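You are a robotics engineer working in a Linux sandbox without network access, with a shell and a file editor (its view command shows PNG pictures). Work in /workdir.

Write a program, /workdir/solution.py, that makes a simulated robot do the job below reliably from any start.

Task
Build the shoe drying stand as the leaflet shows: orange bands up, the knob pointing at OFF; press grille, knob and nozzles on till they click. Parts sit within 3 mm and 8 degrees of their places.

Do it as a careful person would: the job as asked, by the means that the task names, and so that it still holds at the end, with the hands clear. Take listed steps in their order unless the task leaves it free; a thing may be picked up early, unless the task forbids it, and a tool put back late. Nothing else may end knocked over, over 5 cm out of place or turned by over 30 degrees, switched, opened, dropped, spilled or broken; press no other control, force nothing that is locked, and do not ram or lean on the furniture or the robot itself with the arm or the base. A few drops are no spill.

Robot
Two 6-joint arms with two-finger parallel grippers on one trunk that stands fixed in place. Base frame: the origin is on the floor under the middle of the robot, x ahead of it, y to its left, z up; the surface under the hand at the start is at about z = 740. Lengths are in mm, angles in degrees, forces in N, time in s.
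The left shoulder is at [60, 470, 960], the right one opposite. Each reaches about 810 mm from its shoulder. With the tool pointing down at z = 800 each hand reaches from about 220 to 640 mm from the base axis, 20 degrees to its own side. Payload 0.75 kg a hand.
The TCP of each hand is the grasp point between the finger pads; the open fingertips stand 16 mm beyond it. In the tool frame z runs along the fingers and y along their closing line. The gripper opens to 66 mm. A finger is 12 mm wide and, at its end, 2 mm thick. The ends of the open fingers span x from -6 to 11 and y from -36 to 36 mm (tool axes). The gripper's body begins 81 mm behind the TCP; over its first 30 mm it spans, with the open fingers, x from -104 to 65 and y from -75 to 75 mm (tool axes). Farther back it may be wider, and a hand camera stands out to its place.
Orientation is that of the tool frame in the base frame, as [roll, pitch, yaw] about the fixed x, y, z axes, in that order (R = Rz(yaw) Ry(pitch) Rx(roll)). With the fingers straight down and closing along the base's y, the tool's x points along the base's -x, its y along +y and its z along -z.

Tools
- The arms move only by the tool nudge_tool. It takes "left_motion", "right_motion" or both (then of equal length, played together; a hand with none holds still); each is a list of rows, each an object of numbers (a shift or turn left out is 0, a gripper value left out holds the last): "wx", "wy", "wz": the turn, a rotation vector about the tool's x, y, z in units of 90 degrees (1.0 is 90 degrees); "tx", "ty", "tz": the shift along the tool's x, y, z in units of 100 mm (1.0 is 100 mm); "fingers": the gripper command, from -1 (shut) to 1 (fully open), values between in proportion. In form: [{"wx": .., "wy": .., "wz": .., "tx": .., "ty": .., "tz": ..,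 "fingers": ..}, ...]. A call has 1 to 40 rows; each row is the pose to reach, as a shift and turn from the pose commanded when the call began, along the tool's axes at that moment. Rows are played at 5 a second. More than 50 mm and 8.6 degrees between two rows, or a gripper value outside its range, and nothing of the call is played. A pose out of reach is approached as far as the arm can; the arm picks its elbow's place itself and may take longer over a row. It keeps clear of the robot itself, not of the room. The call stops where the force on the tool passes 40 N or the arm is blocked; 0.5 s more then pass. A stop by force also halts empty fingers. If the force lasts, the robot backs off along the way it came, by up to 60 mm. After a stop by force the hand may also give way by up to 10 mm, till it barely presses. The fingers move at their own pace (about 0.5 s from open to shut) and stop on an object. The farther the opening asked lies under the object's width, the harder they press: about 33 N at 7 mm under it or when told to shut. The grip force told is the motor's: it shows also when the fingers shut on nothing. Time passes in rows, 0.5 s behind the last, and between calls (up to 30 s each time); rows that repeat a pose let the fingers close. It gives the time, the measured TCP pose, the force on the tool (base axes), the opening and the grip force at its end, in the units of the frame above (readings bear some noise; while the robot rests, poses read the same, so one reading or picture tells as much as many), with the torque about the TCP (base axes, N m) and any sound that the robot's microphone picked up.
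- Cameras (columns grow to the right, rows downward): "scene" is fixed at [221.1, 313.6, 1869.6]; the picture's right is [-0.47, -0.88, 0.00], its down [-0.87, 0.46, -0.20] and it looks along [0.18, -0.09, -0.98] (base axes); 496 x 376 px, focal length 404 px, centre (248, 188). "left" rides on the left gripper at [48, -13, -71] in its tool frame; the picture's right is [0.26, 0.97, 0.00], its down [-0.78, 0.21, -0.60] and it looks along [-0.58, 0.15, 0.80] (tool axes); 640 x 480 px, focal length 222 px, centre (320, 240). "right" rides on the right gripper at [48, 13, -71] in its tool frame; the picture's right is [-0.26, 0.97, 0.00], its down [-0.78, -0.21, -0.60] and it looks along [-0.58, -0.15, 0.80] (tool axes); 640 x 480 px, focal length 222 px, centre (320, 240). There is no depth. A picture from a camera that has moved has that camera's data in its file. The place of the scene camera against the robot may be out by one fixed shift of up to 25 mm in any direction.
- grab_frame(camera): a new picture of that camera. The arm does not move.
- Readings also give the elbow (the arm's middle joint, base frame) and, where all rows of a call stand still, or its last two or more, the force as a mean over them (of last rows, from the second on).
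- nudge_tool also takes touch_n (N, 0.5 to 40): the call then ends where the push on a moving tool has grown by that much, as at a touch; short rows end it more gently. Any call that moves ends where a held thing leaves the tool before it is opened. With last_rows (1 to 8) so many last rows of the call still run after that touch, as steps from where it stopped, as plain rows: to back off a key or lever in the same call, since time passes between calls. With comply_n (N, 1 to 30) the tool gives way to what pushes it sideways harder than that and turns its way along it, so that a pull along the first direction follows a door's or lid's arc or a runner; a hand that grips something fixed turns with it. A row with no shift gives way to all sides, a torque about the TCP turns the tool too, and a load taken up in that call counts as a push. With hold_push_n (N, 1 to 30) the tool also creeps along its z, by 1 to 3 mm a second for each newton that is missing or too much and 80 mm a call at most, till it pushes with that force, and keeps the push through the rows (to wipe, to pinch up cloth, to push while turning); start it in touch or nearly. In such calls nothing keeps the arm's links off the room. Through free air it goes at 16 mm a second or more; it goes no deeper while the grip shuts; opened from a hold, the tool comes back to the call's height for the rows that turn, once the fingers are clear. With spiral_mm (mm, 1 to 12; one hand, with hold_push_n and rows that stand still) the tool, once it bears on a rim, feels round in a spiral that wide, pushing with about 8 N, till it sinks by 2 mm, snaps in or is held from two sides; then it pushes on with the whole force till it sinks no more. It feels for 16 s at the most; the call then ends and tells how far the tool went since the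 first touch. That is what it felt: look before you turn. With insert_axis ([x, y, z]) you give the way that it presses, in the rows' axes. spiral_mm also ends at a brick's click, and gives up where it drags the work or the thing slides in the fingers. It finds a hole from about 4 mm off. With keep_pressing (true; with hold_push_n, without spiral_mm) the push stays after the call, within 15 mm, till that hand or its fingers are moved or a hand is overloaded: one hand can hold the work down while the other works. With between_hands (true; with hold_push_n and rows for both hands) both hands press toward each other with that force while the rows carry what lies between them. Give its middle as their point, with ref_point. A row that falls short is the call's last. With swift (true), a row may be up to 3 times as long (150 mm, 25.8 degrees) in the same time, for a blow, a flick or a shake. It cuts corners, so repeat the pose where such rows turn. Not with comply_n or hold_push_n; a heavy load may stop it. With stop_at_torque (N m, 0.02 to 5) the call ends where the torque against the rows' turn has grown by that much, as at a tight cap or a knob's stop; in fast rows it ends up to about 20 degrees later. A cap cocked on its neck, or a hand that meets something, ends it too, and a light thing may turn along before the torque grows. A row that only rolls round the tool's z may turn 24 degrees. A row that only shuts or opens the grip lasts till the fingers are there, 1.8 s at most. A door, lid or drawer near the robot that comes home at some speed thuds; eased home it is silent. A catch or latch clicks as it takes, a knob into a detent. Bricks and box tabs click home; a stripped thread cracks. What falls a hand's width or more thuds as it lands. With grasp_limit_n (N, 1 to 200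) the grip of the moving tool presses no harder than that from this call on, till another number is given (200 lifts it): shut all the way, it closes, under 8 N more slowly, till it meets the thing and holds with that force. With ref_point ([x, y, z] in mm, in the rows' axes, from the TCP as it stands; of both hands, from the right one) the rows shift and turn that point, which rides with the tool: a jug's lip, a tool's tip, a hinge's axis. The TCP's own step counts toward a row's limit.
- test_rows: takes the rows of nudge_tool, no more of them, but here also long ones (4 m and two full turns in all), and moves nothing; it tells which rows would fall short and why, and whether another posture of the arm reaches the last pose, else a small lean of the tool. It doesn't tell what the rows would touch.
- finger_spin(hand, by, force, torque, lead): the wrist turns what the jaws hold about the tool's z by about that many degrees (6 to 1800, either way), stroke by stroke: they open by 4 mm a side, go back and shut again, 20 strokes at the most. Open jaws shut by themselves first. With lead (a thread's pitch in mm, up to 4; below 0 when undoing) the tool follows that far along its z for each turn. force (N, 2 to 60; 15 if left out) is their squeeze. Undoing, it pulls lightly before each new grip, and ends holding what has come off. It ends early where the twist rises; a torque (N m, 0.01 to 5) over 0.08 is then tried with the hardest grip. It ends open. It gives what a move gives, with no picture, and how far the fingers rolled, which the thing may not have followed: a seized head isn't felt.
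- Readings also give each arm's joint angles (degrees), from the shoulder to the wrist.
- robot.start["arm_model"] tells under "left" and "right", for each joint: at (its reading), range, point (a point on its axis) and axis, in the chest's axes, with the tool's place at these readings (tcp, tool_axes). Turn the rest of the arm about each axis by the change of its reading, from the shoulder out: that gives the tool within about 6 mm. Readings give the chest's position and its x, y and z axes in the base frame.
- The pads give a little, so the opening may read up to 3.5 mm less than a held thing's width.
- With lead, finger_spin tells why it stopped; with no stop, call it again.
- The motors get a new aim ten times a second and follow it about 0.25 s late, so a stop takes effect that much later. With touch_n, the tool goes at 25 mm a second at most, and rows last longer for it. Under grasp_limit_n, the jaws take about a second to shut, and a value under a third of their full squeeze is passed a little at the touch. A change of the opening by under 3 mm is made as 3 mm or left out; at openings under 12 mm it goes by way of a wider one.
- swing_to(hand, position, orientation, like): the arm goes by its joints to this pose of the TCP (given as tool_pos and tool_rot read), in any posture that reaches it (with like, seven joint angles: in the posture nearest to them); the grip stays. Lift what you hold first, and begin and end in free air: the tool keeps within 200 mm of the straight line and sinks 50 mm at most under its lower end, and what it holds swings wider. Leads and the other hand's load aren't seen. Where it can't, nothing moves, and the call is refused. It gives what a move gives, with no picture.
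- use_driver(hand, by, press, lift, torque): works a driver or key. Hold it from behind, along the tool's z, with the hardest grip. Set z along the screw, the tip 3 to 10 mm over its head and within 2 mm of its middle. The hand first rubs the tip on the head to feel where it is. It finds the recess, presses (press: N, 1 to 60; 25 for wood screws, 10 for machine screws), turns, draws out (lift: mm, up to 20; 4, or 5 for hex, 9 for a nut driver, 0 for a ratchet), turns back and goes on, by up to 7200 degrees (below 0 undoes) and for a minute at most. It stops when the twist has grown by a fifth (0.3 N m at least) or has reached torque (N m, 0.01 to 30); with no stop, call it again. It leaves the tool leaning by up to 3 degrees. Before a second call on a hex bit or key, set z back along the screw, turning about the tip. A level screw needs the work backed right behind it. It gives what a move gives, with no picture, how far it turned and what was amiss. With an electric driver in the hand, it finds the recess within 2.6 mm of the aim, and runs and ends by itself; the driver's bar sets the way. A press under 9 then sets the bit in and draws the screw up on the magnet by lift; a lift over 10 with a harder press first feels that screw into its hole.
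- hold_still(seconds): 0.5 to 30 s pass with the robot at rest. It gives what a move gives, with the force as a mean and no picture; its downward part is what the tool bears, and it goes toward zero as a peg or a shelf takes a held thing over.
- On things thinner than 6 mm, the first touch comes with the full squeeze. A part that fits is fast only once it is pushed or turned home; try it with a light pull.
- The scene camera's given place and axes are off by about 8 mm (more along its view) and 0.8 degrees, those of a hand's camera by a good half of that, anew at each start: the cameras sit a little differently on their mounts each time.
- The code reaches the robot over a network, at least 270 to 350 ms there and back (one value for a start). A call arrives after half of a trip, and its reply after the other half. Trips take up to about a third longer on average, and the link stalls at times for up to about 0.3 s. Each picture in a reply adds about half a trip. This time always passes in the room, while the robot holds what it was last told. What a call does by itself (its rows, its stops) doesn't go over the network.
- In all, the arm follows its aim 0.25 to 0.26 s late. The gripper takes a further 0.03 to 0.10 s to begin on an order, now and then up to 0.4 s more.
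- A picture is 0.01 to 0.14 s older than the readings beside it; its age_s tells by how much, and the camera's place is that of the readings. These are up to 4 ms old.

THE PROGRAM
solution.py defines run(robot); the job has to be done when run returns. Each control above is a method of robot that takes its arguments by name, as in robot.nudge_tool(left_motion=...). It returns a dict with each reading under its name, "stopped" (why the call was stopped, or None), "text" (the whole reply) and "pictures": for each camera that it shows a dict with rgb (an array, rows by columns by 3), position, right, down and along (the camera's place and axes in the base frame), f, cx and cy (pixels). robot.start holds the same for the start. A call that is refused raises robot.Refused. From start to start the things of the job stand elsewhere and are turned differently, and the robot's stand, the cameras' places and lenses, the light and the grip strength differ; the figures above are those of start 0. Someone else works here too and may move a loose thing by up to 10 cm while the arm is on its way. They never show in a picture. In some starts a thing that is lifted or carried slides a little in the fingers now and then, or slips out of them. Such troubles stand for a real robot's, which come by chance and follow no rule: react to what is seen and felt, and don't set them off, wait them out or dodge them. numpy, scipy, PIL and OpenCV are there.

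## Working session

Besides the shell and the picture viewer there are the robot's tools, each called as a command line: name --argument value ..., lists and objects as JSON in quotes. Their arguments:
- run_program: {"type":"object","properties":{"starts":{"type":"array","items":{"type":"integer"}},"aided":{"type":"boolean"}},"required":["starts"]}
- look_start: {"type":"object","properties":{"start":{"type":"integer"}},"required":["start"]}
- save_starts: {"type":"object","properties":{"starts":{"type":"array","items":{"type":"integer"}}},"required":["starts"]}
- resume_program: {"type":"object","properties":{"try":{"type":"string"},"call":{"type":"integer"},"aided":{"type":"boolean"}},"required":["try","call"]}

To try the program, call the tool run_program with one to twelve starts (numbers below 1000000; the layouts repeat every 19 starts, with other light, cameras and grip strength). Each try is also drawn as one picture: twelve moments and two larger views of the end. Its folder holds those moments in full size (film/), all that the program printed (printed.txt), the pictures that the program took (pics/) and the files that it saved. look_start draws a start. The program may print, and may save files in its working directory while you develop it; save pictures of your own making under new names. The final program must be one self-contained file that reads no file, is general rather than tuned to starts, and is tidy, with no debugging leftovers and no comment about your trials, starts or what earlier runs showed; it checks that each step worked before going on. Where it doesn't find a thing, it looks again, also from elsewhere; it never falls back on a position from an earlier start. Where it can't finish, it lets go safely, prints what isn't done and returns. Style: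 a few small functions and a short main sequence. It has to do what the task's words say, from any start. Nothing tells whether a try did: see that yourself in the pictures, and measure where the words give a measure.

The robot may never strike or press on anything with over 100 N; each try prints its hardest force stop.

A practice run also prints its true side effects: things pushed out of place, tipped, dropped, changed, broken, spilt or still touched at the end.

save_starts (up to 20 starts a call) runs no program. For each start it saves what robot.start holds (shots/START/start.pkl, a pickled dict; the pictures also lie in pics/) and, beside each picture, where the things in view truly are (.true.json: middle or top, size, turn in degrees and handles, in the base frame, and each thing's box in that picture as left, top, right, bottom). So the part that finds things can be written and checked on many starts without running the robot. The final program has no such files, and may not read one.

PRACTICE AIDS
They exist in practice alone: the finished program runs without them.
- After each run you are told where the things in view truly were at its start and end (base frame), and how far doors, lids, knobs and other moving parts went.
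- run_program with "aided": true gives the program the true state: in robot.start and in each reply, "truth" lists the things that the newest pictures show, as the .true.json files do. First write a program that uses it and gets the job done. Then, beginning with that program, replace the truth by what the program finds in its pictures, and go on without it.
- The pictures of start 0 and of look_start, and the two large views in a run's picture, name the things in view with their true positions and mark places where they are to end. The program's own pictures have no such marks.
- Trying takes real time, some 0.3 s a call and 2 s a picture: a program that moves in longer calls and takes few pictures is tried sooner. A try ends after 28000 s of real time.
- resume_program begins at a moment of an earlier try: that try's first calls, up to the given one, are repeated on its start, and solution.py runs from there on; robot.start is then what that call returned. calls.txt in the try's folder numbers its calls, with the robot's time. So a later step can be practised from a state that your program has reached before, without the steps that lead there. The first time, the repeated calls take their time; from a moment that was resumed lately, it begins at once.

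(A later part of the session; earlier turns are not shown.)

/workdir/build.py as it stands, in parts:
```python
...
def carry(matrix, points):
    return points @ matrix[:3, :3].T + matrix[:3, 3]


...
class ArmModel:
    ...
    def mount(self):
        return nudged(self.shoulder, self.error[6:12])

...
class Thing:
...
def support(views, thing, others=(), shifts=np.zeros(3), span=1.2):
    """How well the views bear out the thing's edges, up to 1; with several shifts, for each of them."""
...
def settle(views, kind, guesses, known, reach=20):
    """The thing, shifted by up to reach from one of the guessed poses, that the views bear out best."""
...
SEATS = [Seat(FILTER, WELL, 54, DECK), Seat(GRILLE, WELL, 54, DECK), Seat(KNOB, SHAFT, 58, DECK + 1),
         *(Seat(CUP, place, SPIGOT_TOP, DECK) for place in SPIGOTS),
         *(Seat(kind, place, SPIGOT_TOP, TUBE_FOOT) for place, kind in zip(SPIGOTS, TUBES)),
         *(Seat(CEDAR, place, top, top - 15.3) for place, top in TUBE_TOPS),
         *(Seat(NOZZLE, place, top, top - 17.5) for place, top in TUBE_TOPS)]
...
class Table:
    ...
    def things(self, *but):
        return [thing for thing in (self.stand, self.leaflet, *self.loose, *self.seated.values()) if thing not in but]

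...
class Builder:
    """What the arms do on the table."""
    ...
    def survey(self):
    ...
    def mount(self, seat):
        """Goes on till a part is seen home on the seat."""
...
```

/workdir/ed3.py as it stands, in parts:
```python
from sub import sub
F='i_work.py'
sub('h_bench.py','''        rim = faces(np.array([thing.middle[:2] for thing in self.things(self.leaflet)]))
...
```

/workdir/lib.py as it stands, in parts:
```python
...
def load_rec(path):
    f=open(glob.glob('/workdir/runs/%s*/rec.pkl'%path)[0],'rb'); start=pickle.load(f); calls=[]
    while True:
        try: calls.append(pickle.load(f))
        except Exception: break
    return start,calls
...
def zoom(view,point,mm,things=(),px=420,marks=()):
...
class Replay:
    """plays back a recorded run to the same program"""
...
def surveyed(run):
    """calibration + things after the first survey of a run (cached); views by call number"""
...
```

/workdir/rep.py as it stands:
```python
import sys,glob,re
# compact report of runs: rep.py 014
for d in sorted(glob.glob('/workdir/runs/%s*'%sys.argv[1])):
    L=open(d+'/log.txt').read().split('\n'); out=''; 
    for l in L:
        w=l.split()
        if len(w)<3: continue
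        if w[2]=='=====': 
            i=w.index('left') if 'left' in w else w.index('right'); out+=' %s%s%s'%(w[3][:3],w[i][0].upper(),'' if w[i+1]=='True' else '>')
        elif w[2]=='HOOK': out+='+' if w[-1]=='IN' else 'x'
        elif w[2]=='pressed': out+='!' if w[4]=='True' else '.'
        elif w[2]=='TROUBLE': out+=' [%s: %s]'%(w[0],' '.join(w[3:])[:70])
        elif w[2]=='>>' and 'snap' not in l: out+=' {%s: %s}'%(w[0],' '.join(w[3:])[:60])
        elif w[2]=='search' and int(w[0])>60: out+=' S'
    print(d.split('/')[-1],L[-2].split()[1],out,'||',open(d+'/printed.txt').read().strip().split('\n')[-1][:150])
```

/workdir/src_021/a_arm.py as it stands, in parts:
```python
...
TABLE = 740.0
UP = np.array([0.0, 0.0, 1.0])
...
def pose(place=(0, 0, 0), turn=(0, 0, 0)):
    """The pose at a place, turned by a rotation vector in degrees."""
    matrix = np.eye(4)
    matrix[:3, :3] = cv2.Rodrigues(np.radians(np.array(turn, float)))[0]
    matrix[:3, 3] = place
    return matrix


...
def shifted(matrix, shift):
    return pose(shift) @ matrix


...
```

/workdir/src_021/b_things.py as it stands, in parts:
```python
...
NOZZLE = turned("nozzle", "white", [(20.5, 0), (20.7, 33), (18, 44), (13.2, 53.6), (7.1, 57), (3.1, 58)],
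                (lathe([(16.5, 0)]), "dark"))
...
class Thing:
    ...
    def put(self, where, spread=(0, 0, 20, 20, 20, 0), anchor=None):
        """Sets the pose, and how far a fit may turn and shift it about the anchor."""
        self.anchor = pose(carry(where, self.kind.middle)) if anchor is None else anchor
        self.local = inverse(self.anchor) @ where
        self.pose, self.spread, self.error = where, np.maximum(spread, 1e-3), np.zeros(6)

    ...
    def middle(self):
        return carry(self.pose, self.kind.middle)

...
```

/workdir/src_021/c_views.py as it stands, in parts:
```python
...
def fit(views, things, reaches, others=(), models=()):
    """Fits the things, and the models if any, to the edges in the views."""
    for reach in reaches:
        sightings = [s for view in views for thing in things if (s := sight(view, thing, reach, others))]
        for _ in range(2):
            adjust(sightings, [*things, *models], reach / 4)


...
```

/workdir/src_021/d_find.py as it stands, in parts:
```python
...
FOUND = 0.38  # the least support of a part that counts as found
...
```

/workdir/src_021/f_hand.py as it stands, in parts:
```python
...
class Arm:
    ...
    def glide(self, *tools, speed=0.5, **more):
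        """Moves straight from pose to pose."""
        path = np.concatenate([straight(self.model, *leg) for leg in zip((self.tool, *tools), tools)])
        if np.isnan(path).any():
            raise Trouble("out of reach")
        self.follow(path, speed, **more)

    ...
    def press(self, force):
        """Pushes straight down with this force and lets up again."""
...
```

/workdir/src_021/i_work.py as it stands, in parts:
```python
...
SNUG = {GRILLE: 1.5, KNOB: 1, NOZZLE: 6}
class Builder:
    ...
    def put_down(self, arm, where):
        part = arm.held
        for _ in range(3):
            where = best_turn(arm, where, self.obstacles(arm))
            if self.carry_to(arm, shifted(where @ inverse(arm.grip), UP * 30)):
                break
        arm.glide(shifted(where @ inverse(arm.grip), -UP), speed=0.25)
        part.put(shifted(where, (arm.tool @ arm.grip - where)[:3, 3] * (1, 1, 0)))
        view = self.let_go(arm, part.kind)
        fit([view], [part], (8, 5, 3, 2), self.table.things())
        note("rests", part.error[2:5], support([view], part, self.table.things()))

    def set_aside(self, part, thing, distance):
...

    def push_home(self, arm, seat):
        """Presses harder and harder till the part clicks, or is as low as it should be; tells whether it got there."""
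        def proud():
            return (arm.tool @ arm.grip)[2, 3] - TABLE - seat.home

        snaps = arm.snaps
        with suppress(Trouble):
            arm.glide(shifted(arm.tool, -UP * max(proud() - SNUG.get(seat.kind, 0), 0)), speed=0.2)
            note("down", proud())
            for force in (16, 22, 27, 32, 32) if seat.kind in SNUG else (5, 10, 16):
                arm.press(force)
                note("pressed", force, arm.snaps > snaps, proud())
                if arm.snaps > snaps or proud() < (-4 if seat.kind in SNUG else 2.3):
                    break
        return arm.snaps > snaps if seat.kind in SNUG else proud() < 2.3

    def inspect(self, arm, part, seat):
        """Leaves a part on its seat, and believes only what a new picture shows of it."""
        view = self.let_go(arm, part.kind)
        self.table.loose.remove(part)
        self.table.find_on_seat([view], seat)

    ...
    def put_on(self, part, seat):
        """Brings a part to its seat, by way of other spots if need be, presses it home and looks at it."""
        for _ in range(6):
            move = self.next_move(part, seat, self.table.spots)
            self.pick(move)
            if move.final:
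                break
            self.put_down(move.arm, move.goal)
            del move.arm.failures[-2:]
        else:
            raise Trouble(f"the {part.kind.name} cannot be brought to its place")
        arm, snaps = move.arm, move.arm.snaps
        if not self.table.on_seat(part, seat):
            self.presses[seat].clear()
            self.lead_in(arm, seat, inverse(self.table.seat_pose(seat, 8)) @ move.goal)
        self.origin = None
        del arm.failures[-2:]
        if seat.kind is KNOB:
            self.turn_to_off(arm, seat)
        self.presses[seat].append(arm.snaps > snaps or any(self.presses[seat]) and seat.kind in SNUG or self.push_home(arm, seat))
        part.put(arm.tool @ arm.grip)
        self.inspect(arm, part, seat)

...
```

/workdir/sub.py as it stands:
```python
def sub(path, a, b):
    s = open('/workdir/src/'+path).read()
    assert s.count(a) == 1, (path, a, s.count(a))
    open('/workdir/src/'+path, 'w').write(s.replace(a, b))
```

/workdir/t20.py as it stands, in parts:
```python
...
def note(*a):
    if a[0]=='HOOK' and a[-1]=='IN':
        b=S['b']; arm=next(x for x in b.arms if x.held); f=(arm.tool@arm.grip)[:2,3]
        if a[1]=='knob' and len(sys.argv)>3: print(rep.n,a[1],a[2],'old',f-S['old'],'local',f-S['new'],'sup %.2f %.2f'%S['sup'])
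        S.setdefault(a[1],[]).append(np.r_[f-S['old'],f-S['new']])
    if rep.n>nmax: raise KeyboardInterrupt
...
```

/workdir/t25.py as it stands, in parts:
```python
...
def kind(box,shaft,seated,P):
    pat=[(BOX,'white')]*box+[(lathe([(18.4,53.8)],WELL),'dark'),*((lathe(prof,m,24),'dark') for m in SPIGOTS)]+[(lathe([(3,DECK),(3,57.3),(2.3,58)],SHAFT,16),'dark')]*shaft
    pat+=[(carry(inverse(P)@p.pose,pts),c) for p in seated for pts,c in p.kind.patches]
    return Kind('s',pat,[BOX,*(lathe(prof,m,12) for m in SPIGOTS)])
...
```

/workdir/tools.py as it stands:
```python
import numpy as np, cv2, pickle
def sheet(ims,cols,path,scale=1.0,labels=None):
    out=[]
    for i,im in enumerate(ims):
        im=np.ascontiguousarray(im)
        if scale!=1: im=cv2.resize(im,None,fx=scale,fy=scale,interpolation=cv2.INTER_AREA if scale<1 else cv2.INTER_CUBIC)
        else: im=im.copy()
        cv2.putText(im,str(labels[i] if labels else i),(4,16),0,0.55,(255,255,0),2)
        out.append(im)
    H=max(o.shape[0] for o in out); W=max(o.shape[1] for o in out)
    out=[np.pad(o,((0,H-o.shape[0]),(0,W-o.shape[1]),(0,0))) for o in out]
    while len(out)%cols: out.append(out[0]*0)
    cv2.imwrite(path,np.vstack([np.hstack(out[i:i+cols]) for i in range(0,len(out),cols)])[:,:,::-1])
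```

```bash
cd /workdir; python rep.py 021 | cut -c1-900; grep -h "knob off\|slid\|better\|base again\|on top" runs/021*/log.txt | cut -c1-160; grep -n "=====" runs/021_start20/log.txt | tail -8; tail -75 runs/021_start20/log.txt | cut -c1-150
```

```text
021_start20 t1313  filL+. griL+.! knoR> knoL+! driL+. driL+. driR> driL+. driR+. shoL+. shoL+. lonL+. lonL+. cedL+. cedL+. cedL+. cedR+. nozL+! nozL [372: the nozzle is not where it was] S nozL> nozL+! nozR+.! nozR+.! || The stand is built.
021_start31 t1589  cedL> lonR> filR> filL+. griL+! knoL> knoL+...! driL+. driL+. driR> driL+. driR+. shoL+. shoR> shoL+. lonL+. lonR+. cedL+. cedL+. cedL+. cedR+. nozL+.! nozL> nozL+.! nozR+.! nozR> nozR [547: the nozzle is not where it was] S nozRx+! || The stand is built.
114 t319 knob off by 0.80
421 t1091 base again 0.02 0.40 [-327.45  663.8 ]
47 t123 better stand [-39.   0.   0.] 19.90 41.31
60 t179 better stand [-39.   0.   0.] 17.90 41.31
60 t179 slide left 2.43 21.00
68 t209 slid [ 4.01 10.41 -0.67] 24.40
116 t334 base again 0.93 0.16 [11.3  4.3]
205 t550 knob off by 0.29
597 t1504 base again 0.45 0.43 [0.71 0.04]
183:316 t817 ===== cedar insert left True 1.75 36.00 36.00
195:333 t854 ===== cedar insert right True 3.01 48.00 48.00
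207:351 t898 ===== nozzle left True 1.14 18.00 72.00
220:369 t945 ===== nozzle left True 1.38 39.00 51.00
227:421 t1091 ===== nozzle left False 2.40 0.00 0.00
236:439 t1157 ===== nozzle left True 0.90 42.00 48.00
252:458 t1203 ===== nozzle right True 2.46 18.00 72.00
266:479 t1262 ===== nozzle right True 1.01 33.00 57.00
348 t894 pressed 5 False 0.08
351 t898 on seat [0.69 0.34 0.23 0.24 0.25] [0.59 0.17 0.12]
351 t898 ===== nozzle left True 1.14 18.00 72.00
354 t911 refit [ 2.72 -0.14 -0.29] 0.72
356 t914 refit [-0.49 -0.21  0.1 ] 0.66
358 t918 closed [-0.37  0.46 -1.22] 38.00
358 t918 best turn 0 1.05
358 t918 tilt -180 0.39 5.62
360 t924 in hand [-0.36 -0.27  0.42] [0.16 0.21 1.09] 0.74 6 25
360 t924 stand [ 0.15 -0.52 -0.26] 0.46
363 t936 HOOK nozzle 0 [6.  0.8 5.3] [-5.3  0.6 -1.9] [ 1.1  0.4 -4.6] IN
364 t938 down 12.35
366 t942    >> heard: snap
366 t942 pressed 16 True 1.23
369 t945 on seat [ 0.61  0.57  0.52  0.28  0.12 -0.02] [1.37 1.38 2.07]
369 t945 ===== nozzle left True 1.38 39.00 51.00
372 t960 refit [ 1.68 -0.42  1.96] -0.01
372 t960 TROUBLE the nozzle is not where it was
421 t1091 base again 0.02 0.40 [-327.45  663.8 ]
421 t1091 stand [-0.01  0.74 -0.37] 0.62
421 t1091 on seat [ 0.1   0.09  0.01 -0.05 -0.08 -0.09] [0.14 2.24 2.03]
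421 t1091 search nozzle [0.61 0.33 0.33 0.29 0.28 0.28 0.25] 0
421 t1091 ===== nozzle left False 2.40 0.00 0.00
424 t1131 refit [-4.27  0.63 -0.02] 0.66
426 t1134 refit [-1.76 -0.15 -0.12] 0.57
431 t1142 closed [-2.6  -0.12 -1.32] 38.50
431 t1142 best turn 0 0.00
433 t1148 in hand [ -0.66 -11.83   0.49] [ 1.17 -0.29  1.08] 0.80 0 0
433 t1148 best turn 0 0.03
435 t1151 in hand [ 0.   -0.43  0.02] [0.24 0.04 0.07] 0.76 0 0
439 t1157 rests [4.37 0.51 0.25] 0.49
439 t1157 ===== nozzle left True 0.90 42.00 48.00
441 t1163 refit [ 1.43 -0.55 -1.63] 0.50
443 t1166 refit [ 0.4   0.6  -1.16] 0.37
445 t1170 closed [ 0.59 -0.78 -0.14] 38.00
445 t1170 best turn 0 0.51
445 t1170 tilt -180 1.56 4.44
447 t1177 in hand [  0.45 -10.79   1.18] [ 3.78 -0.37 -4.72] 0.66 6 25
447 t1177 best turn 0 0.83
447 t1177 tilt -180 2.04 3.96
449 t1182 in hand [-0.07 -0.44 -0.27] [ 0.55 -0.23 -0.29] 0.68 6 25
449 t1182 stand [-0.07 -0.59  0.55] 0.73
452 t1194 HOOK nozzle 0 [ 6.6 -1.3  5.7] [-4.9 -0.1 -0.7] [ 0.4 -0.2 -5.4] IN
453 t1195 down 11.33
454 t1198    >> heard: snap
455 t1199 pressed 16 True -0.52
458 t1203 on seat [0.49 0.41 0.36 0.17 0.13 0.05] [ 0.08 -0.9   1.87]
458 t1203 ===== nozzle right True 2.46 18.00 72.00
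461 t1220 refit [-0.53 -0.67 -0.2 ] 0.83
463 t1222 refit [0.36 0.16 0.11] 0.78
465 t1227 closed [ 0.16  0.4  -0.49] 38.00
465 t1227 best turn 0 2.43
465 t1227 tilt 0 2.95 6.57
468 t1237 in hand [ 0.02 -0.21 -0.55] [0.29 0.02 0.37] 0.71 6 25
468 t1237 stand [0.09 0.65 0.09] 0.36
471 t1249 HOOK nozzle 0 [ 6.7 -0.5  2.9] [-6.8 -1.1  0.2] [-0.2  0.9 -3.8] IN
472 t1251 down 12.98
474 t1255 pressed 16 False 5.89
475 t1257    >> heard: snap
476 t1258 pressed 22 True -0.42
479 t1262 on seat [0.61 0.56 0.48 0.19 0.06 0.03] [ 0.91 -0.22  1.48]
479 t1262 ===== nozzle right True 1.01 33.00 57.00
481 t1272 refit [-2.06 -0.64 -0.75] 0.83
483 t1275 refit [ 0.1  -0.16  0.  ] 0.78
486 t1280 closed [ 1.07  0.68 -0.84] 38.00
486 t1280 best turn 0 0.77
486 t1280 tilt 0 0.82 6.82
488 t1288 in hand [-0.14  0.69  0.05] [ 0.44  0.21 -0.7 ] 0.54 6 25
488 t1288 stand [-0.13  0.72 -0.13] 0.42
491 t1300 HOOK nozzle 0 [ 5.3 -1.9  5.9] [-7.1 -0.7  0. ] [-0.3  0.5 -5.2] IN
492 t1302 down 12.36
494 t1306 pressed 16 False 5.09
495 t1308    >> heard: snap
496 t1310 pressed 22 True -1.51
499 t1313 on seat [0.43 0.46 0.37 0.22 0.11 0.07] [0.23 2.72 0.7 ]
```

View /workdir/runs/021_start20/film.png

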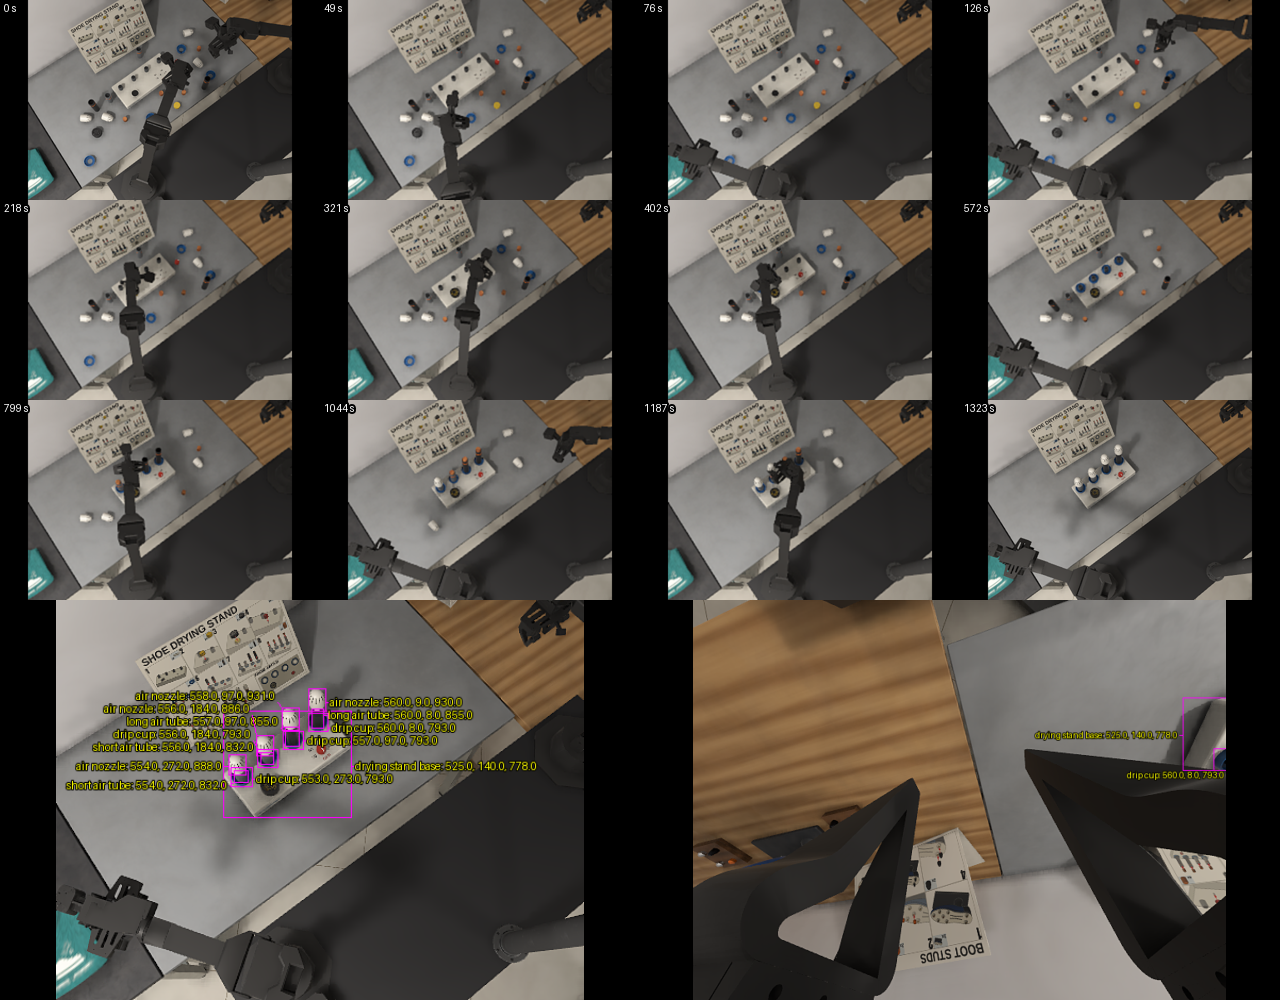

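```bash
cd /workdir; cat t44.py; grep -n -B22 -A8 "TROUBLE" runs/021_start31/log.txt | cut -c1-150; python - <<'EOF'
from lib import *
for run in ('021_start20','021_start31'):
    r=surveyed(run); print(run,[(t.middle.round(),round(float(np.degrees(np.arctan2(t.pose[1,2],t.pose[0,2]))))) for t in r.things if t.kind is NOZZLE]); print([n for n in r.shots if 345<n<380 or 420<n<430 or 530<n<550 or 595<n<605])
EOF
```

```text
# t44.py RUN n n n ... : plain pictures
from lib import *
r=surveyed(sys.argv[1]); ns=[int(x) for x in sys.argv[2:]]
ns=[min(s for s in r.shots if s>=n) for n in ns]
sheet([r.calls[n-1][2]['pictures'][r.calls[n-1][1]['camera']]['rgb'].astype(np.uint8) for n in ns],4,'/tmp/a.png',0.56,ns)
279-511 t1286 refit [-0.7  -0.12 -0.19] 0.83
280-513 t1289 refit [0.07 0.03 0.07] 0.74
281-515 t1293 closed [0.18 0.01 1.18] 38.00
282-515 t1293 best turn 0 2.08
283-515 t1293 tilt 0 1.59 6.35
284-518 t1303 in hand [-0.31 -0.46  0.52] [ 0.7  -0.04  0.77] 0.76 0 0
285-518 t1303 stand [ 0.16  0.28 -0.34] 0.48
286-521 t1312 HOOK nozzle 0 [ 6.9 -0.9  4. ] [-6.5 -1.2 -0. ] [-0.   0.8 -3.6] IN
287-522 t1314 down 12.80
288-524 t1317 pressed 16 False 6.30
289-525 t1320    >> heard: snap
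290-526 t1321 pressed 22 True 0.47
291-529 t1324 on seat [0.61 0.57 0.51 0.42 0.16 0.09] [1.58 0.3  2.4 ]
292-529 t1324 ===== nozzle right False 16.89 30.00 0.00
293-532 t1339 refit [ 1.82  0.18 -0.21] 0.80
294-534 t1342 refit [-0.12  0.4   0.08] 0.76
295-539 t1350 closed [-0.38 -0.2   0.02] 38.50
296-539 t1350 best turn 0 0.00
297-541 t1358 in hand [ 0.59 -1.14 -0.05] [0.34 0.57 1.1 ] 0.71 6 25
298-545 t1367 rests [2.84 0.59 0.01] 0.31
299-545 t1367 ===== nozzle right True 1.09 27.00 63.00
300-547 t1375 refit [ 8.87 -0.13  0.69] 0.30
301:547 t1375 TROUBLE the nozzle is not where it was
302-597 t1504 base again 0.45 0.43 [0.71 0.04]
303-597 t1504 stand [-0.21  0.19 -0.14] 0.67
304-597 t1504 on seat [ 0.09  0.03 -0.   -0.04 -0.04 -0.04] [2.04 0.44 1.58]
305-597 t1504 search nozzle [0.84 0.38 0.33 0.32 0.29 0.28 0.28] 0
306-597 t1504 ===== nozzle right True 1.11 33.00 57.00
307-599 t1539 refit [-0.11 -0.07 -0.62] 0.83
308-601 t1542 refit [ 1.11 -0.56 -0.42] 0.70
309-603 t1546 closed [-0.23 -0.11 -0.3 ] 39.60
021_start20 [(array([ 623., -246.,  761.]), -106), (array([ 428., -167.,  761.]), -175), (array([468., 427., 761.]), -147), (array([535., 524., 761.]), -132)]
[351, 354, 356, 360, 369, 372, 378, 421, 424, 426]
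021_start31 [(array([398., -71., 761.]), -176), (array([451., 478., 761.]), 27), (array([ 675., -130.,  761.]), -64), (array([748., 444., 761.]), -4)]
[352, 354, 356, 360, 369, 372, 374, 378, 422, 424, 426, 532, 534, 541, 545, 547, 597, 599, 601]
```

```bash
cd /workdir; rm -f /tmp/a.png; python - <<'EOF'
from lib import *
ims=[];L=[]
for run,ns in (('021_start20',(354,356,369,372,)),('021_start31',(541,545,547,599))):
    r=surveyed(run)
    for n in ns: ims.append(r.calls[n-1][2]['pictures'][r.calls[n-1][1]['camera']]['rgb'].astype(np.uint8)); L.append(n)
sheet(ims,4,'/tmp/a.png',0.62,L)
EOF
grep -n "^35[1-9]\|^36[0-9]\|^37[0-3]" runs/021_start20/calls.txt | cut -c1-140 | head -30
```

```text
351:351 898.5 s grab_frame
352:352 906.1 s nudge_tool
353:353 910.8 s nudge_tool
354:354 911.2 s grab_frame
355:355 913.6 s nudge_tool
356:356 914.0 s grab_frame
357:357 916.4 s nudge_tool
358:358 918.2 s nudge_tool
359:359 924.5 s nudge_tool
360:360 924.8 s grab_frame
361:361 929.9 s nudge_tool
362:362 932.5 s nudge_tool
363:363 935.9 s nudge_tool
364:364 937.6 s nudge_tool
365:365 940.1 s nudge_tool
366:366 941.6 s nudge_tool
367:367 942.9 s nudge_tool
368:368 945.0 s nudge_tool
369:369 945.4 s grab_frame
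370:370 957.2 s nudge_tool
371:371 959.9 s nudge_tool
372:372 960.2 s grab_frame
373:373 961.9 s nudge_tool
```

View /tmp/a.png

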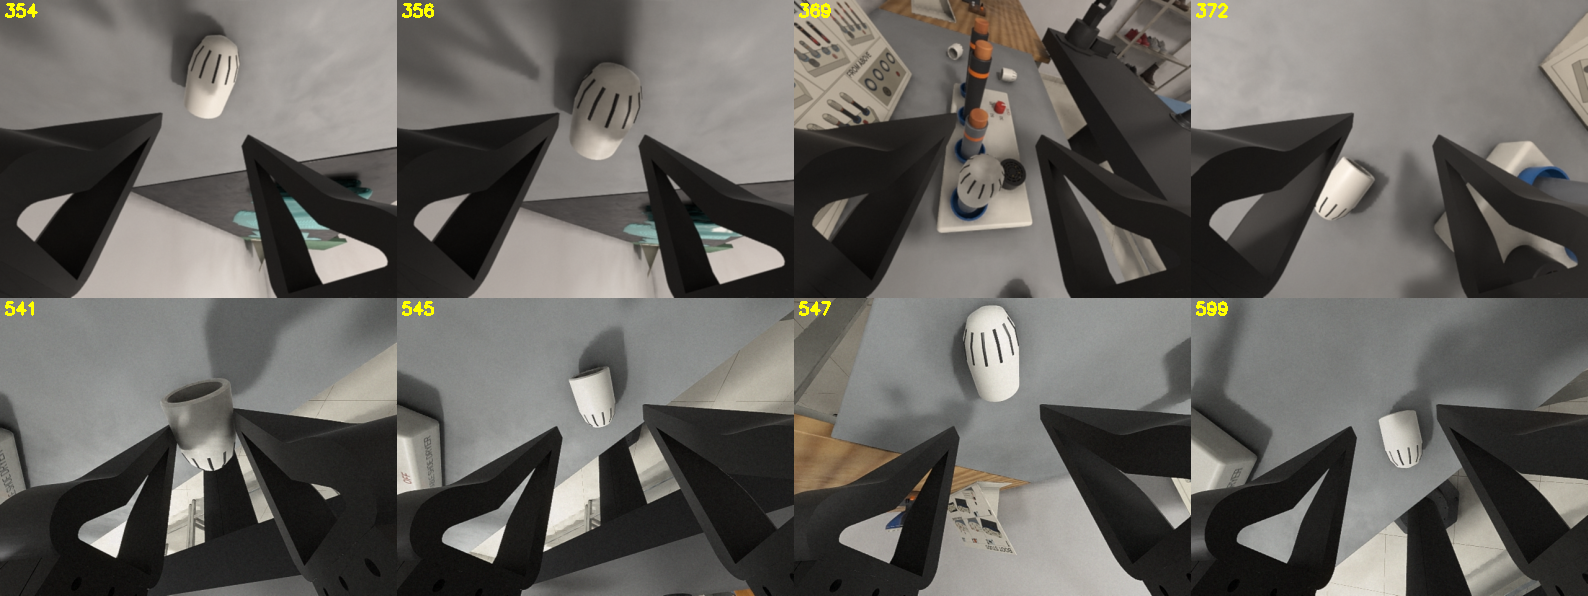

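```bash
cd /workdir; cat t46.py | head -40; grep -h "rests" runs/02[01]*/log.txt runs/016*/log.txt | cut -c1-80 | sort -k7 | awk '{print}' | head -60 | column -c 200
```

```text
# replay to a call number; draws overlays at given calls:  t46.py RUN n n n
from lib import *
import build as B
run=sys.argv[1]; ns=[int(x) for x in sys.argv[2:]]; rep=Replay(run); ims=[]; lab=[]
old=B.Table.refit_stand
def refit(self,views,seat,*a):
    old(self,views,seat,*a)
    arm=next((x for x in b.arms if x.held),None)
    if arm and rep.n in ns:
        v=views[0]; p=self.seat_pose(seat,seat.mouth-seat.home+14)[:3,3]; T=[arm.held,*self.seated.values()]
        ims.extend([zoom(v,p,45,(),px=480),zoom(v,p,45,T,px=480)]); lab.extend([rep.n]*2)
        print(rep.n,'lean',angle(-arm.tool[:3,2],UP),'ray',(p-v.eye)/np.linalg.norm(p-v.eye),'grip',carry(arm.grip,arm.held.kind.middle))
    if rep.n>=max(ns): raise KeyboardInterrupt
B.Table.refit_stand=refit
b=B.Builder(rep); b.survey()
try:
    for s in SEATS: b.mount(s)
except BaseException as e: print('end',rep.n,repr(e)[:80])
sheet(ims,2,'/tmp/a.png',labels=lab)bash: column: command not found
```

```bash
cd /workdir; for f in runs/02[01]*/log.txt runs/016*/log.txt; do awk '/=====/{k=$4} /rests/{print FILENAME,k,$0}' $f; done | sed 's/runs.//; s/.log.txt//' | cut -c1-90 | awk '$NF<0.55' ; cat > t56.py <<'EOF'
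# put-down cases: settle vs fit
from lib import *
import build as B
run=sys.argv[1]; rep=Replay(run); ims=[]
def put_down(self,arm,where):
    part=arm.held; oldfit=B.fit
    def spy(views,things,reaches,*a):
        if reaches==(8,5,3,2) and things[0] is part:
            p0=part.pose.copy(); sc,th=settle(views,part.kind,[p0],self.table.things(part)); oldfit(views,things,reaches,*a)
            print(rep.n,part.kind.name,'fit',(part.middle-carry(p0,part.kind.middle)).round(1),'%.2f'%support(views,part,self.table.things()),'settle',(th.middle-carry(p0,part.kind.middle)).round(1),th.error[2].round(1),'%.2f'%sc,flush=True)
            if part.kind is NOZZLE: ims.append(zoom(views[0],part.middle,55,[part,th,Thing(NOZZLE,p0)],px=400))
        else: oldfit(views,things,reaches,*a)
    B.fit=spy
    try: old(self,arm,where)
    finally: B.fit=oldfit
old=B.Builder.put_down; B.Builder.put_down=put_down
b=B.Builder(rep); b.survey()
try:
    for s in SEATS: b.mount(s)
except BaseException as e: print('end',rep.n,repr(e)[:80])
sheet(ims,4,'/tmp/a.png')
EOF
rm -f /tmp/a.png; SRC=src_021 timeout 560 python t56.py 021_start31
```

```text
020_start19 nozzle 614 t1570 rests [0.82 0.44 1.1 ] 0.47
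020_start26 nozzle 392 t917 rests [-2.72 -2.93  1.41] 0.41
020_start29 nozzle 455 t1124 rests [-6.82 -0.85 -1.24] 0.46
020_start29 nozzle 591 t1560 rests [-3.93  0.04 -1.22] 0.00
021_start20 nozzle 439 t1157 rests [4.37 0.51 0.25] 0.49
021_start31 short 334 t866 rests [-2.79  0.47  0.84] 0.49
021_start31 nozzle 489 t1226 rests [ 1.2  -1.63  0.27] 0.25
021_start31 nozzle 545 t1367 rests [2.84 0.59 0.01] 0.31
016_start21 nozzle 402 t960 rests [ 2.12  0.52 -1.64] 0.23
016_start24 nozzle 541 t1374 rests [-2.69 -0.62 -1.08] 0.50
016_start25 nozzle 497 t1168 rests [-4.4   0.03 -1.9 ] 0.32
016_start25 nozzle 590 t1367 rests [-3.52  0.49 -4.29] 0.39
016_start27 nozzle 669 t1453 rests [-0.4   0.31 -2.78] 0.24
60 cedar insert fit [ 0.1 -0.2 -0. ] 0.67 settle [ 0.1 -0.2 -0. ] -0.3 0.67
128 long tube fit [ 0.9 -0.   0. ] 0.78 settle [ 0.9 -0.   0. ] -1.7 0.78
140 filter fit [0.5 0.  0. ] 0.81 settle [0.5 0.  0. ] 0.6 0.81
193 knob fit [1.6 1.6 0. ] 0.76 settle [1.7 1.8 0. ] -3.7 0.74
265 drip cup fit [ 0.   0.3 -0. ] 0.88 settle [ 0.   0.3 -0. ] 0.6 0.88
334 short tube fit [0.5 0.8 0. ] 0.49 settle [0.5 0.8 0. ] 1.2 0.49
489 nozzle fit [-1.6  0.3 -0. ] 0.25 settle [-5.2  1.1 -0. ] -0.3 0.68
545 nozzle fit [0.6 0.  0. ] 0.31 settle [4.6 4.5 0. ] 0.0 0.68
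Trying again: the nozzle is not where it was.
```

```bash
cd /workdir; awk '/===== cedar/{p=1} /===== nozzle/{p=0} p' runs/021_start20/log.txt | grep "=====\|HOOK\|down\|pressed\|on seat" | cut -c1-130 | head -12; grep -h -B3 "pressed .* True" runs/02[01]*/log.txt runs/016*/log.txt | grep "pressed .* True" | awk '{printf "%s:%s ",$4,$6}'; echo; python - <<'EOF'
from lib import *
start,calls=load_rec('021_start20')
for n in range(363,370):
    nm,kw,r=calls[n-1]
    if nm!='grab_frame': print(n,r['left_tool_pos'],r['left_wrist_force'],r['left_finger_gap'],[l for l in r['text'].split('\n') if 'snap' in l])
EOF
```

```text
279 t728 ===== cedar insert left True 0.47 0.00 0.00
293 t764 HOOK cedar insert 0 [-5.3  0.7  5.9] [ 2.4 -1.6 -1.4] [-0.2 -0.4 -7.8] IN
294 t766 down -1.11
296 t770 pressed 5 False -1.70
299 t774 on seat [0.57 0.56 0.27 0.2  0.31] [ 1.18 -0.22  0.43]
299 t774 ===== cedar insert left True 0.89 12.00 12.00
310 t808 HOOK cedar insert 0 [-3.7 -0.8  5.7] [ 3.2  0.6 -2.4] [ 0.4  0.2 -7.1] IN
311 t809 down -0.66
313 t814 pressed 5 False -0.27
316 t817 on seat [0.59 0.6  0.2  0.16 0.32] [1.85 1.57 0.39]
316 t817 ===== cedar insert left True 1.75 36.00 36.00
327 t845 HOOK cedar insert 0 [-3.6 -1.7  5. ] [ 2.7  1.  -1.5] [ 0.4 -0.7 -7.9] IN
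22:0.68 22:-0.48 16:0.24 16:0.07 16:-1.51 22:-1.32 22:0.02 22:0.38 16:-0.83 22:-0.16 16:0.01 22:-1.18 22:-0.39 27:0.72 22:-0.81 22:-0.33 22:-1.06 22:-0.13 22:-0.10 16:-0.54 22:-0.55 22:-1.69 22:0.18 22:-10.08 22:-0.41 16:0.36 16:-0.39 16:-0.37 16:-1.02 22:-0.24 22:-0.56 22:-0.07 16:0.10 16:1.23 16:-0.52 22:-0.42 22:-1.51 16:-0.15 32:0.39 22:-1.53 22:-0.62 22:0.47 16:-1.23 22:-0.01 16:0.36 22:-1.20 22:-0.51 22:-0.87 27:-1.04 22:0.11 22:-3.46 22:-0.25 27:-0.58 16:-0.59 22:-0.90 27:-0.19 22:-1.47 16:-1.04 22:0.58 22:0.26 22:-0.62 22:0.22 32:-0.01 27:-2.46 22:0.73 22:0.33 22:-0.32 
363 [565.6, 283.8, 903.2] [-5.2, 0.1, 4.1] 38.0 []
364 [566.9, 283.0, 902.7] [-5.0, 1.5, 7.0] 38.0 []
365 [564.7, 282.9, 894.1] [-6.7, 0.6, 16.4] 38.0 []
366 [564.7, 282.7, 891.5] [-1.3, -0.9, -0.7] 38.0 ['heard: snap']
367 [564.7, 282.7, 891.9] [-3.0, -0.7, -1.2] 56.9 []
368 [564.0, 283.4, 960.2] [2.0, -0.5, -5.0] 56.9 []
```

```bash
cd /workdir; cat > ed5.py <<'EOF'
from sub import sub
F='i_work.py'
sub(F,'''                    break
        return arm.snaps > snaps if''','''                    break
            if arm.snaps > snaps:
                arm.press(force - 3)  # the click comes a little before the end of the way
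                note("after", proud())
        return arm.snaps > snaps if''')
sub(F,'''        fit([view], [part], (8, 5, 3, 2), self.table.things())
        note("rests", part.error[2:5], support([view], part, self.table.things()))
''','''        score, rested = settle([view], part.kind, [part.pose], self.table.things(part))
        note("rests", rested.middle - part.middle, score)
        if score > FOUND:
            part.put(rested.pose)
''')
sub(F,'''        self.presses[seat].append(arm.snaps > snaps or any(self.presses[seat]) and seat.kind in SNUG or self.push_home(arm, seat))
''','''        clicked = arm.snaps > snaps or any(self.presses[seat]) and seat.kind in SNUG
        self.presses[seat].append(self.push_home(arm, seat, clicked))
''')
s=open('src/i_work.py').read()
a=s.index('    def push_home('); b=s.index('    def inspect(')
s=s[:a]+'''    def push_home(self, arm, seat, clicked=False):
        """Presses harder and harder till the part clicks, or is as low as it should be; tells whether it got there."""
        def proud():
            return (arm.tool @ arm.grip)[2, 3] - TABLE - seat.home

        snaps = arm.snaps - clicked
        with suppress(Trouble):
            arm.glide(shifted(arm.tool, -UP * max(proud() - SNUG.get(seat.kind, 0), 0)), speed=0.2)
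            note("down", proud())
            for force in (16, 22, 27, 32, 32) if seat.kind in SNUG else (5, 10, 16):
                arm.press(force)
                note("pressed", force, arm.snaps > snaps, proud())
                if arm.snaps > snaps or proud() < (-4 if seat.kind in SNUG else 2.3):
                    break
            if arm.snaps > snaps:
                arm.press(force - 2)  # a click comes a little before the end of the way
                note("after", proud())
        return arm.snaps > snaps if seat.kind in SNUG else proud() < 2.3

'''+s[b:]
open('src/i_work.py','w').write(s)
EOF
python ed5.py; bash mk.sh dev/full.py; cp -r src src_022
```

```text
(no output)
```

run_program --starts '[23,30,32,33,34,36]'

```text
start 23: the program ran to its end; ended at 1371 s after 543 calls; force stops 0; side effects: none; picture: runs/022_start23/film.png
truly, at the start (base frame, mm): drying stand base middle [582.0, 221.0, 778.0], turned 74.0 degrees; drip cup middle [410.0, 322.0, 747.0], turned 13.0 degrees; short air tube middle [496.0, -79.0, 782.0], turned -39.0 degrees; cedar insert middle [581.0, 570.0, 755.0], turned 108.0 degrees; drip cup middle [321.0, -31.0, 747.0], turned -97.0 degrees; short air tube middle [306.0, 558.0, 782.0], turned 167.0 degrees; cedar insert middle [383.0, 510.0, 755.0], turned 72.0 degrees; drip cup middle [448.0, 674.0, 747.0], turned -97.0 degrees; long air tube middle [552.0, -184.0, 805.0], turned -28.0 degrees; cedar insert middle [563.0, -33.0, 755.0], turned 178.0 degrees; drip cup middle [413.0, -213.0, 747.0], turned -172.0 degrees; long air tube middle [654.0, 471.0, 805.0], turned 74.0 degrees; cedar insert middle [409.0, -9.0, 755.0], turned -38.0 degrees; air filter middle [389.0, 47.0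, 749.0], turned -167.0 degrees; air nozzle middle [654.0, 573.0, 761.0], turned -139.0 degrees; air nozzle middle [354.0, 747.0, 761.0], turned -178.0 degrees
truly, at the end (base frame, mm): drying stand base middle [582.0, 221.0, 778.0], turned 74.0 degrees; drip cup middle [562.0, 273.0, 793.0], turned -112.0 degrees; short air tube middle [515.0, 103.0, 832.0], turned -85.0 degrees; drip cup middle [539.0, 188.0, 793.0], turned -64.0 degrees; short air tube middle [539.0, 187.0, 832.0], turned -155.0 degrees; drip cup middle [587.0, 357.0, 793.0], turned 174.0 degrees; long air tube middle [563.0, 272.0, 855.0], turned 138.0 degrees; drip cup middle [515.0, 103.0, 793.0], turned -4.0 degrees; long air tube middle [587.0, 357.0, 855.0], turned 11.0 degrees; air nozzle middle [563.0, 272.0, 930.0], turned -135.0 degrees; air nozzle middle [587.0, 357.0, 930.0], turned 82.0 degrees; air nozzle middle [539.0, 187.0, 885.0], turned 171.0 degrees; air nozzle middle [515.0, 103.0, 886.0], turned -104.0 degrees; filter grille middle [596.0, 126.0, 798.0], turned 61.0 degrees; timer knob middle [644.0, 295.0, 797.0], turned 74.0 degrees
Trying again: the drip cup is not where it was.
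The stand is built.

start 30: the program ran to its end; ended at 1363 s after 525 calls; force stops 0; side effects: none; picture: runs/022_start30/film.png
truly, at the start (base frame, mm): drying stand base middle [510.0, 277.0, 778.0], turned -104.0 degrees; drip cup middle [293.0, 736.0, 747.0], turned 114.0 degrees; short air tube middle [446.0, -209.0, 782.0], turned -21.0 degrees; cedar insert middle [557.0, 687.0, 755.0], turned 24.0 degrees; drip cup middle [349.0, -33.0, 747.0], turned -17.0 degrees; short air tube middle [648.0, 636.0, 782.0], turned 78.0 degrees; cedar insert middle [394.0, 692.0, 755.0], turned -60.0 degrees; drip cup middle [433.0, 540.0, 747.0], turned -160.0 degrees; long air tube middle [273.0, 246.0, 805.0], turned 150.0 degrees; cedar insert middle [346.0, 263.0, 755.0], turned 23.0 degrees; drip cup middle [325.0, -171.0, 747.0], turned -161.0 degrees; long air tube middle [328.0, 599.0, 805.0], turned 63.0 degrees; cedar insert middle [333.0, 44.0, 755.0], turned -172.0 degrees; air filter middle [571.0, -48.0, 749.0], turned -57.0 degrees; air nozzle middle [582.0, 537.0, 761.0], turned -134.0 degrees; air nozzle middle [348.0, 472.0, 761.0], turned -170.0 degrees
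truly, at the end (base frame, mm): drying stand base middle [510.0, 277.0, 778.0], turned -104.0 degrees; drip cup middle [573.0, 398.0, 793.0], turned 128.0 degrees; short air tube middle [552.0, 312.0, 832.0], turned -107.0 degrees; drip cup middle [531.0, 227.0, 793.0], turned -98.0 degrees; short air tube middle [573.0, 398.0, 832.0], turned 83.0 degrees; drip cup middle [552.0, 313.0, 793.0], turned 36.0 degrees; long air tube middle [510.0, 141.0, 855.0], turned 49.0 degrees; drip cup middle [510.0, 141.0, 793.0], turned 109.0 degrees; long air tube middle [531.0, 227.0, 855.0], turned -170.0 degrees; air filter middle [491.0, 372.0, 795.0], turned 84.0 degrees; air nozzle middle [573.0, 397.0, 885.0], turned 85.0 degrees; air nozzle middle [552.0, 312.0, 886.0], turned 171.0 degrees; air nozzle middle [531.0, 226.0, 930.0], turned 97.0 degrees; air nozzle middle [511.0, 142.0, 931.0], turned -159.0 degrees; filter grille middle [492.0, 372.0, 798.0], turned 99.0 degrees; timer knob middle [451.0, 201.0, 796.0], turned -104.0 degrees
Trying again: the drip cup is not where it was.
The stand is built.

start 32: the program ran to its end; ended at 1547 s after 595 calls; force stops 0; side effects: none; picture: runs/022_start32/film.png
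truly, at the start (base frame, mm): drying stand base middle [560.0, 129.0, 778.0], turned -71.0 degrees; drip cup middle [331.0, 541.0, 747.0], turned -104.0 degrees; short air tube middle [577.0, -349.0, 782.0], turned -116.0 degrees; cedar insert middle [723.0, 437.0, 755.0], turned 102.0 degrees; drip cup middle [592.0, -166.0, 747.0], turned 48.0 degrees; short air tube middle [377.0, 377.0, 782.0], turned 58.0 degrees; cedar insert middle [439.0, 548.0, 755.0], turned -160.0 degrees; drip cup middle [515.0, 602.0, 747.0], turned 94.0 degrees; long air tube middle [331.0, 135.0, 805.0], turned -25.0 degrees; cedar insert middle [387.0, -143.0, 755.0], turned -64.0 degrees; drip cup middle [401.0, -215.0, 747.0], turned -5.0 degrees; long air tube middle [538.0, 459.0, 805.0], turned -124.0 degrees; cedar insert middle [318.0, -249.0, 755.0], turned 118.0 degrees; air filter middle [307.0, -23.0, 749.0], turned 40.0 degrees; air nozzle middle [572.0, 379.0, 761.0], turned 113.0 degrees; air nozzle middle [484.0, 387.0, 761.0], turned 177.0 degrees
truly, at the end (base frame, mm): drying stand base middle [560.0, 129.0, 778.0], turned -71.0 degrees; drip cup middle [547.0, 264.0, 793.0], turned 83.0 degrees; short air tube middle [575.0, 181.0, 832.0], turned 164.0 degrees; drip cup middle [632.0, 15.0, 793.0], turned -3.0 degrees; short air tube middle [548.0, 264.0, 832.0], turned -143.0 degrees; drip cup middle [575.0, 181.0, 793.0], turned -68.0 degrees; long air tube middle [633.0, 14.0, 855.0], turned -83.0 degrees; drip cup middle [604.0, 98.0, 793.0], turned -17.0 degrees; long air tube middle [604.0, 97.0, 855.0], turned -114.0 degrees; air filter middle [493.0, 199.0, 795.0], turned -60.0 degrees; air nozzle middle [576.0, 181.0, 885.0], turned 92.0 degrees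; air nozzle middle [547.0, 264.0, 885.0], turned 57.0 degrees; air nozzle middle [633.0, 15.0, 930.0], turned -121.0 degrees; air nozzle middle [605.0, 97.0, 930.0], turned -159.0 degrees; filter grille middle [493.0, 199.0, 798.0], turned -141.0 degrees; timer knob middle [550.0, 32.0, 796.0], turned -72.0 degrees
Trying again: the long tube does not go in.
The stand is built.

start 33: the program ran to its end; ended at 1210 s after 475 calls; force stops 0; side effects: none; picture: runs/022_start33/film.png
truly, at the start (base frame, mm): drying stand base middle [560.0, 132.0, 778.0], turned 65.0 degrees; drip cup middle [468.0, 402.0, 747.0], turned 176.0 degrees; short air tube middle [303.0, 22.0, 782.0], turned -75.0 degrees; cedar insert middle [433.0, 569.0, 755.0], turned 108.0 degrees; drip cup middle [550.0, -111.0, 747.0], turned -7.0 degrees; short air tube middle [450.0, 512.0, 782.0], turned 178.0 degrees; cedar insert middle [575.0, 414.0, 755.0], turned -138.0 degrees; drip cup middle [318.0, 443.0, 747.0], turned 140.0 degrees; long air tube middle [343.0, -58.0, 805.0], turned -62.0 degrees; cedar insert middle [318.0, 115.0, 755.0], turned -64.0 degrees; drip cup middle [393.0, -184.0, 747.0], turned 48.0 degrees; long air tube middle [375.0, 521.0, 805.0], turned -5.0 degrees; cedar insert middle [335.0, 240.0, 755.0], turned 174.0 degrees; air filter middle [272.0, 233.0, 749.0], turned 176.0 degrees; air nozzle middle [623.0, 488.0, 761.0], turned -81.0 degrees; air nozzle middle [519.0, 490.0, 761.0], turned -152.0 degrees
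truly, at the end (base frame, mm): drying stand base middle [560.0, 132.0, 778.0], turned 65.0 degrees; drip cup middle [586.0, 266.0, 793.0], turned -147.0 degrees; short air tube middle [476.0, 26.0, 832.0], turned -124.0 degrees; drip cup middle [512.0, 106.0, 793.0], turned -56.0 degrees; short air tube middle [512.0, 106.0, 832.0], turned 36.0 degrees; drip cup middle [549.0, 186.0, 793.0], turned 32.0 degrees; long air tube middle [549.0, 185.0, 855.0], turned -82.0 degrees; drip cup middle [475.0, 26.0, 793.0], turned -128.0 degrees; long air tube middle [586.0, 266.0, 855.0], turned 11.0 degrees; air filter middle [559.0, 36.0, 795.0], turned -18.0 degrees; air nozzle middle [587.0, 265.0, 930.0], turned 88.0 degrees; air nozzle middle [550.0, 186.0, 930.0], turned -134.0 degrees; air nozzle middle [513.0, 106.0, 886.0], turned 164.0 degrees; air nozzle middle [476.0, 26.0, 886.0], turned -164.0 degrees; filter grille middle [559.0, 36.0, 798.0], turned -154.0 degrees; timer knob middle [633.0, 195.0, 796.0], turned 69.0 degrees
The stand is built.

start 34: the program ran to its end; ended at 1228 s after 500 calls; force stops 0; side effects: none; picture: runs/022_start34/film.png
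truly, at the start (base frame, mm): drying stand base middle [529.0, 210.0, 778.0], turned -94.0 degrees; drip cup middle [439.0, 693.0, 747.0], turned -113.0 degrees; short air tube middle [602.0, -144.0, 782.0], turned -128.0 degrees; cedar insert middle [517.0, 533.0, 755.0], turned -84.0 degrees; drip cup middle [515.0, -206.0, 747.0], turned 46.0 degrees; short air tube middle [314.0, 371.0, 782.0], turned 150.0 degrees; cedar insert middle [442.0, 545.0, 755.0], turned 61.0 degrees; drip cup middle [373.0, 509.0, 747.0], turned 156.0 degrees; long air tube middle [490.0, -63.0, 805.0], turned 150.0 degrees; cedar insert middle [354.0, -241.0, 755.0], turned 7.0 degrees; drip cup middle [410.0, -15.0, 747.0], turned 15.0 degrees; long air tube middle [403.0, 376.0, 805.0], turned -163.0 degrees; cedar insert middle [317.0, 46.0, 755.0], turned -64.0 degrees; air filter middle [489.0, 471.0, 749.0], turned 156.0 degrees; air nozzle middle [746.0, 608.0, 761.0], turned -19.0 degrees; air nozzle middle [339.0, 676.0, 761.0], turned -62.0 degrees
truly, at the end (base frame, mm): drying stand base middle [529.0, 210.0, 778.0], turned -94.0 degrees; drip cup middle [570.0, 340.0, 793.0], turned -125.0 degrees; short air tube middle [564.0, 252.0, 832.0], turned -137.0 degrees; drip cup middle [551.0, 77.0, 793.0], turned 130.0 degrees; short air tube middle [570.0, 340.0, 832.0], turned -71.0 degrees; drip cup middle [564.0, 252.0, 793.0], turned 163.0 degrees; long air tube middle [551.0, 77.0, 855.0], turned -173.0 degrees; cedar insert middle [550.0, 76.0, 919.0], turned -78.0 degrees; drip cup middle [558.0, 164.0, 793.0], turned 51.0 degrees; long air tube middle [558.0, 164.0, 855.0], turned 117.0 degrees; air filter middle [496.0, 301.0, 795.0], turned -171.0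 degrees; air nozzle middle [564.0, 252.0, 885.0], turned 178.0 degrees; air nozzle middle [570.0, 340.0, 886.0], turned 87.0 degrees; air nozzle middle [552.0, 77.0, 931.0], turned -153.0 degrees; air nozzle middle [559.0, 164.0, 931.0], turned 128.0 degrees; filter grille middle [496.0, 301.0, 798.0], turned -79.0 degrees
The stand is built.

start 36: the program ran to its end; ended at 1326 s after 512 calls; force stops 0; side effects: none; picture: runs/022_start36/film.png
truly, at the start (base frame, mm): drying stand base middle [513.0, 175.0, 778.0], turned -90.0 degrees; drip cup middle [287.0, 560.0, 747.0], turned 154.0 degrees; short air tube middle [651.0, 75.0, 782.0], turned -30.0 degrees; cedar insert middle [490.0, 459.0, 755.0], turned 112.0 degrees; drip cup middle [300.0, -88.0, 747.0], turned 45.0 degrees; short air tube middle [653.0, 531.0, 782.0], turned -141.0 degrees; cedar insert middle [298.0, 342.0, 755.0], turned -133.0 degrees; drip cup middle [409.0, 450.0, 747.0], turned 175.0 degrees; long air tube middle [603.0, -228.0, 805.0], turned -166.0 degrees; cedar insert middle [353.0, 219.0, 755.0], turned -51.0 degrees; drip cup middle [338.0, -196.0, 747.0], turned 127.0 degrees; long air tube middle [386.0, 347.0, 805.0], turned 89.0 degrees; cedar insert middle [390.0, 3.0, 755.0], turned -3.0 degrees; air filter middle [374.0, 157.0, 749.0], turned -78.0 degrees; air nozzle middle [387.0, 582.0, 761.0], turned 38.0 degrees; air nozzle middle [547.0, 545.0, 761.0], turned 159.0 degrees
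truly, at the end (base frame, mm): drying stand base middle [512.0, 176.0, 778.0], turned -90.0 degrees; drip cup middle [543.0, 308.0, 793.0], turned -166.0 degrees; short air tube middle [543.0, 219.0, 832.0], turned 13.0 degrees; drip cup middle [544.0, 132.0, 793.0], turned 76.0 degrees; short air tube middle [544.0, 308.0, 832.0], turned 128.0 degrees; drip cup middle [543.0, 220.0, 793.0], turned 33.0 degrees; long air tube middle [545.0, 43.0, 855.0], turned 171.0 degrees; drip cup middle [544.0, 44.0, 793.0], turned 45.0 degrees; long air tube middle [544.0, 132.0, 855.0], turned 142.0 degrees; cedar insert middle [546.0, 43.0, 919.0], turned 2.0 degrees; air filter middle [472.0, 263.0, 795.0], turned -3.0 degrees; air nozzle middle [543.0, 307.0, 885.0], turned 89.0 degrees; air nozzle middle [544.0, 220.0, 885.0], turned -161.0 degrees; air nozzle middle [545.0, 45.0, 931.0], turned -108.0 degrees; air nozzle middle [545.0, 132.0, 931.0], turned -146.0 degrees; filter grille middle [471.0, 263.0, 798.0], turned -93.0 degrees
Trying again: the long tube is held badly.
The stand is built.
```

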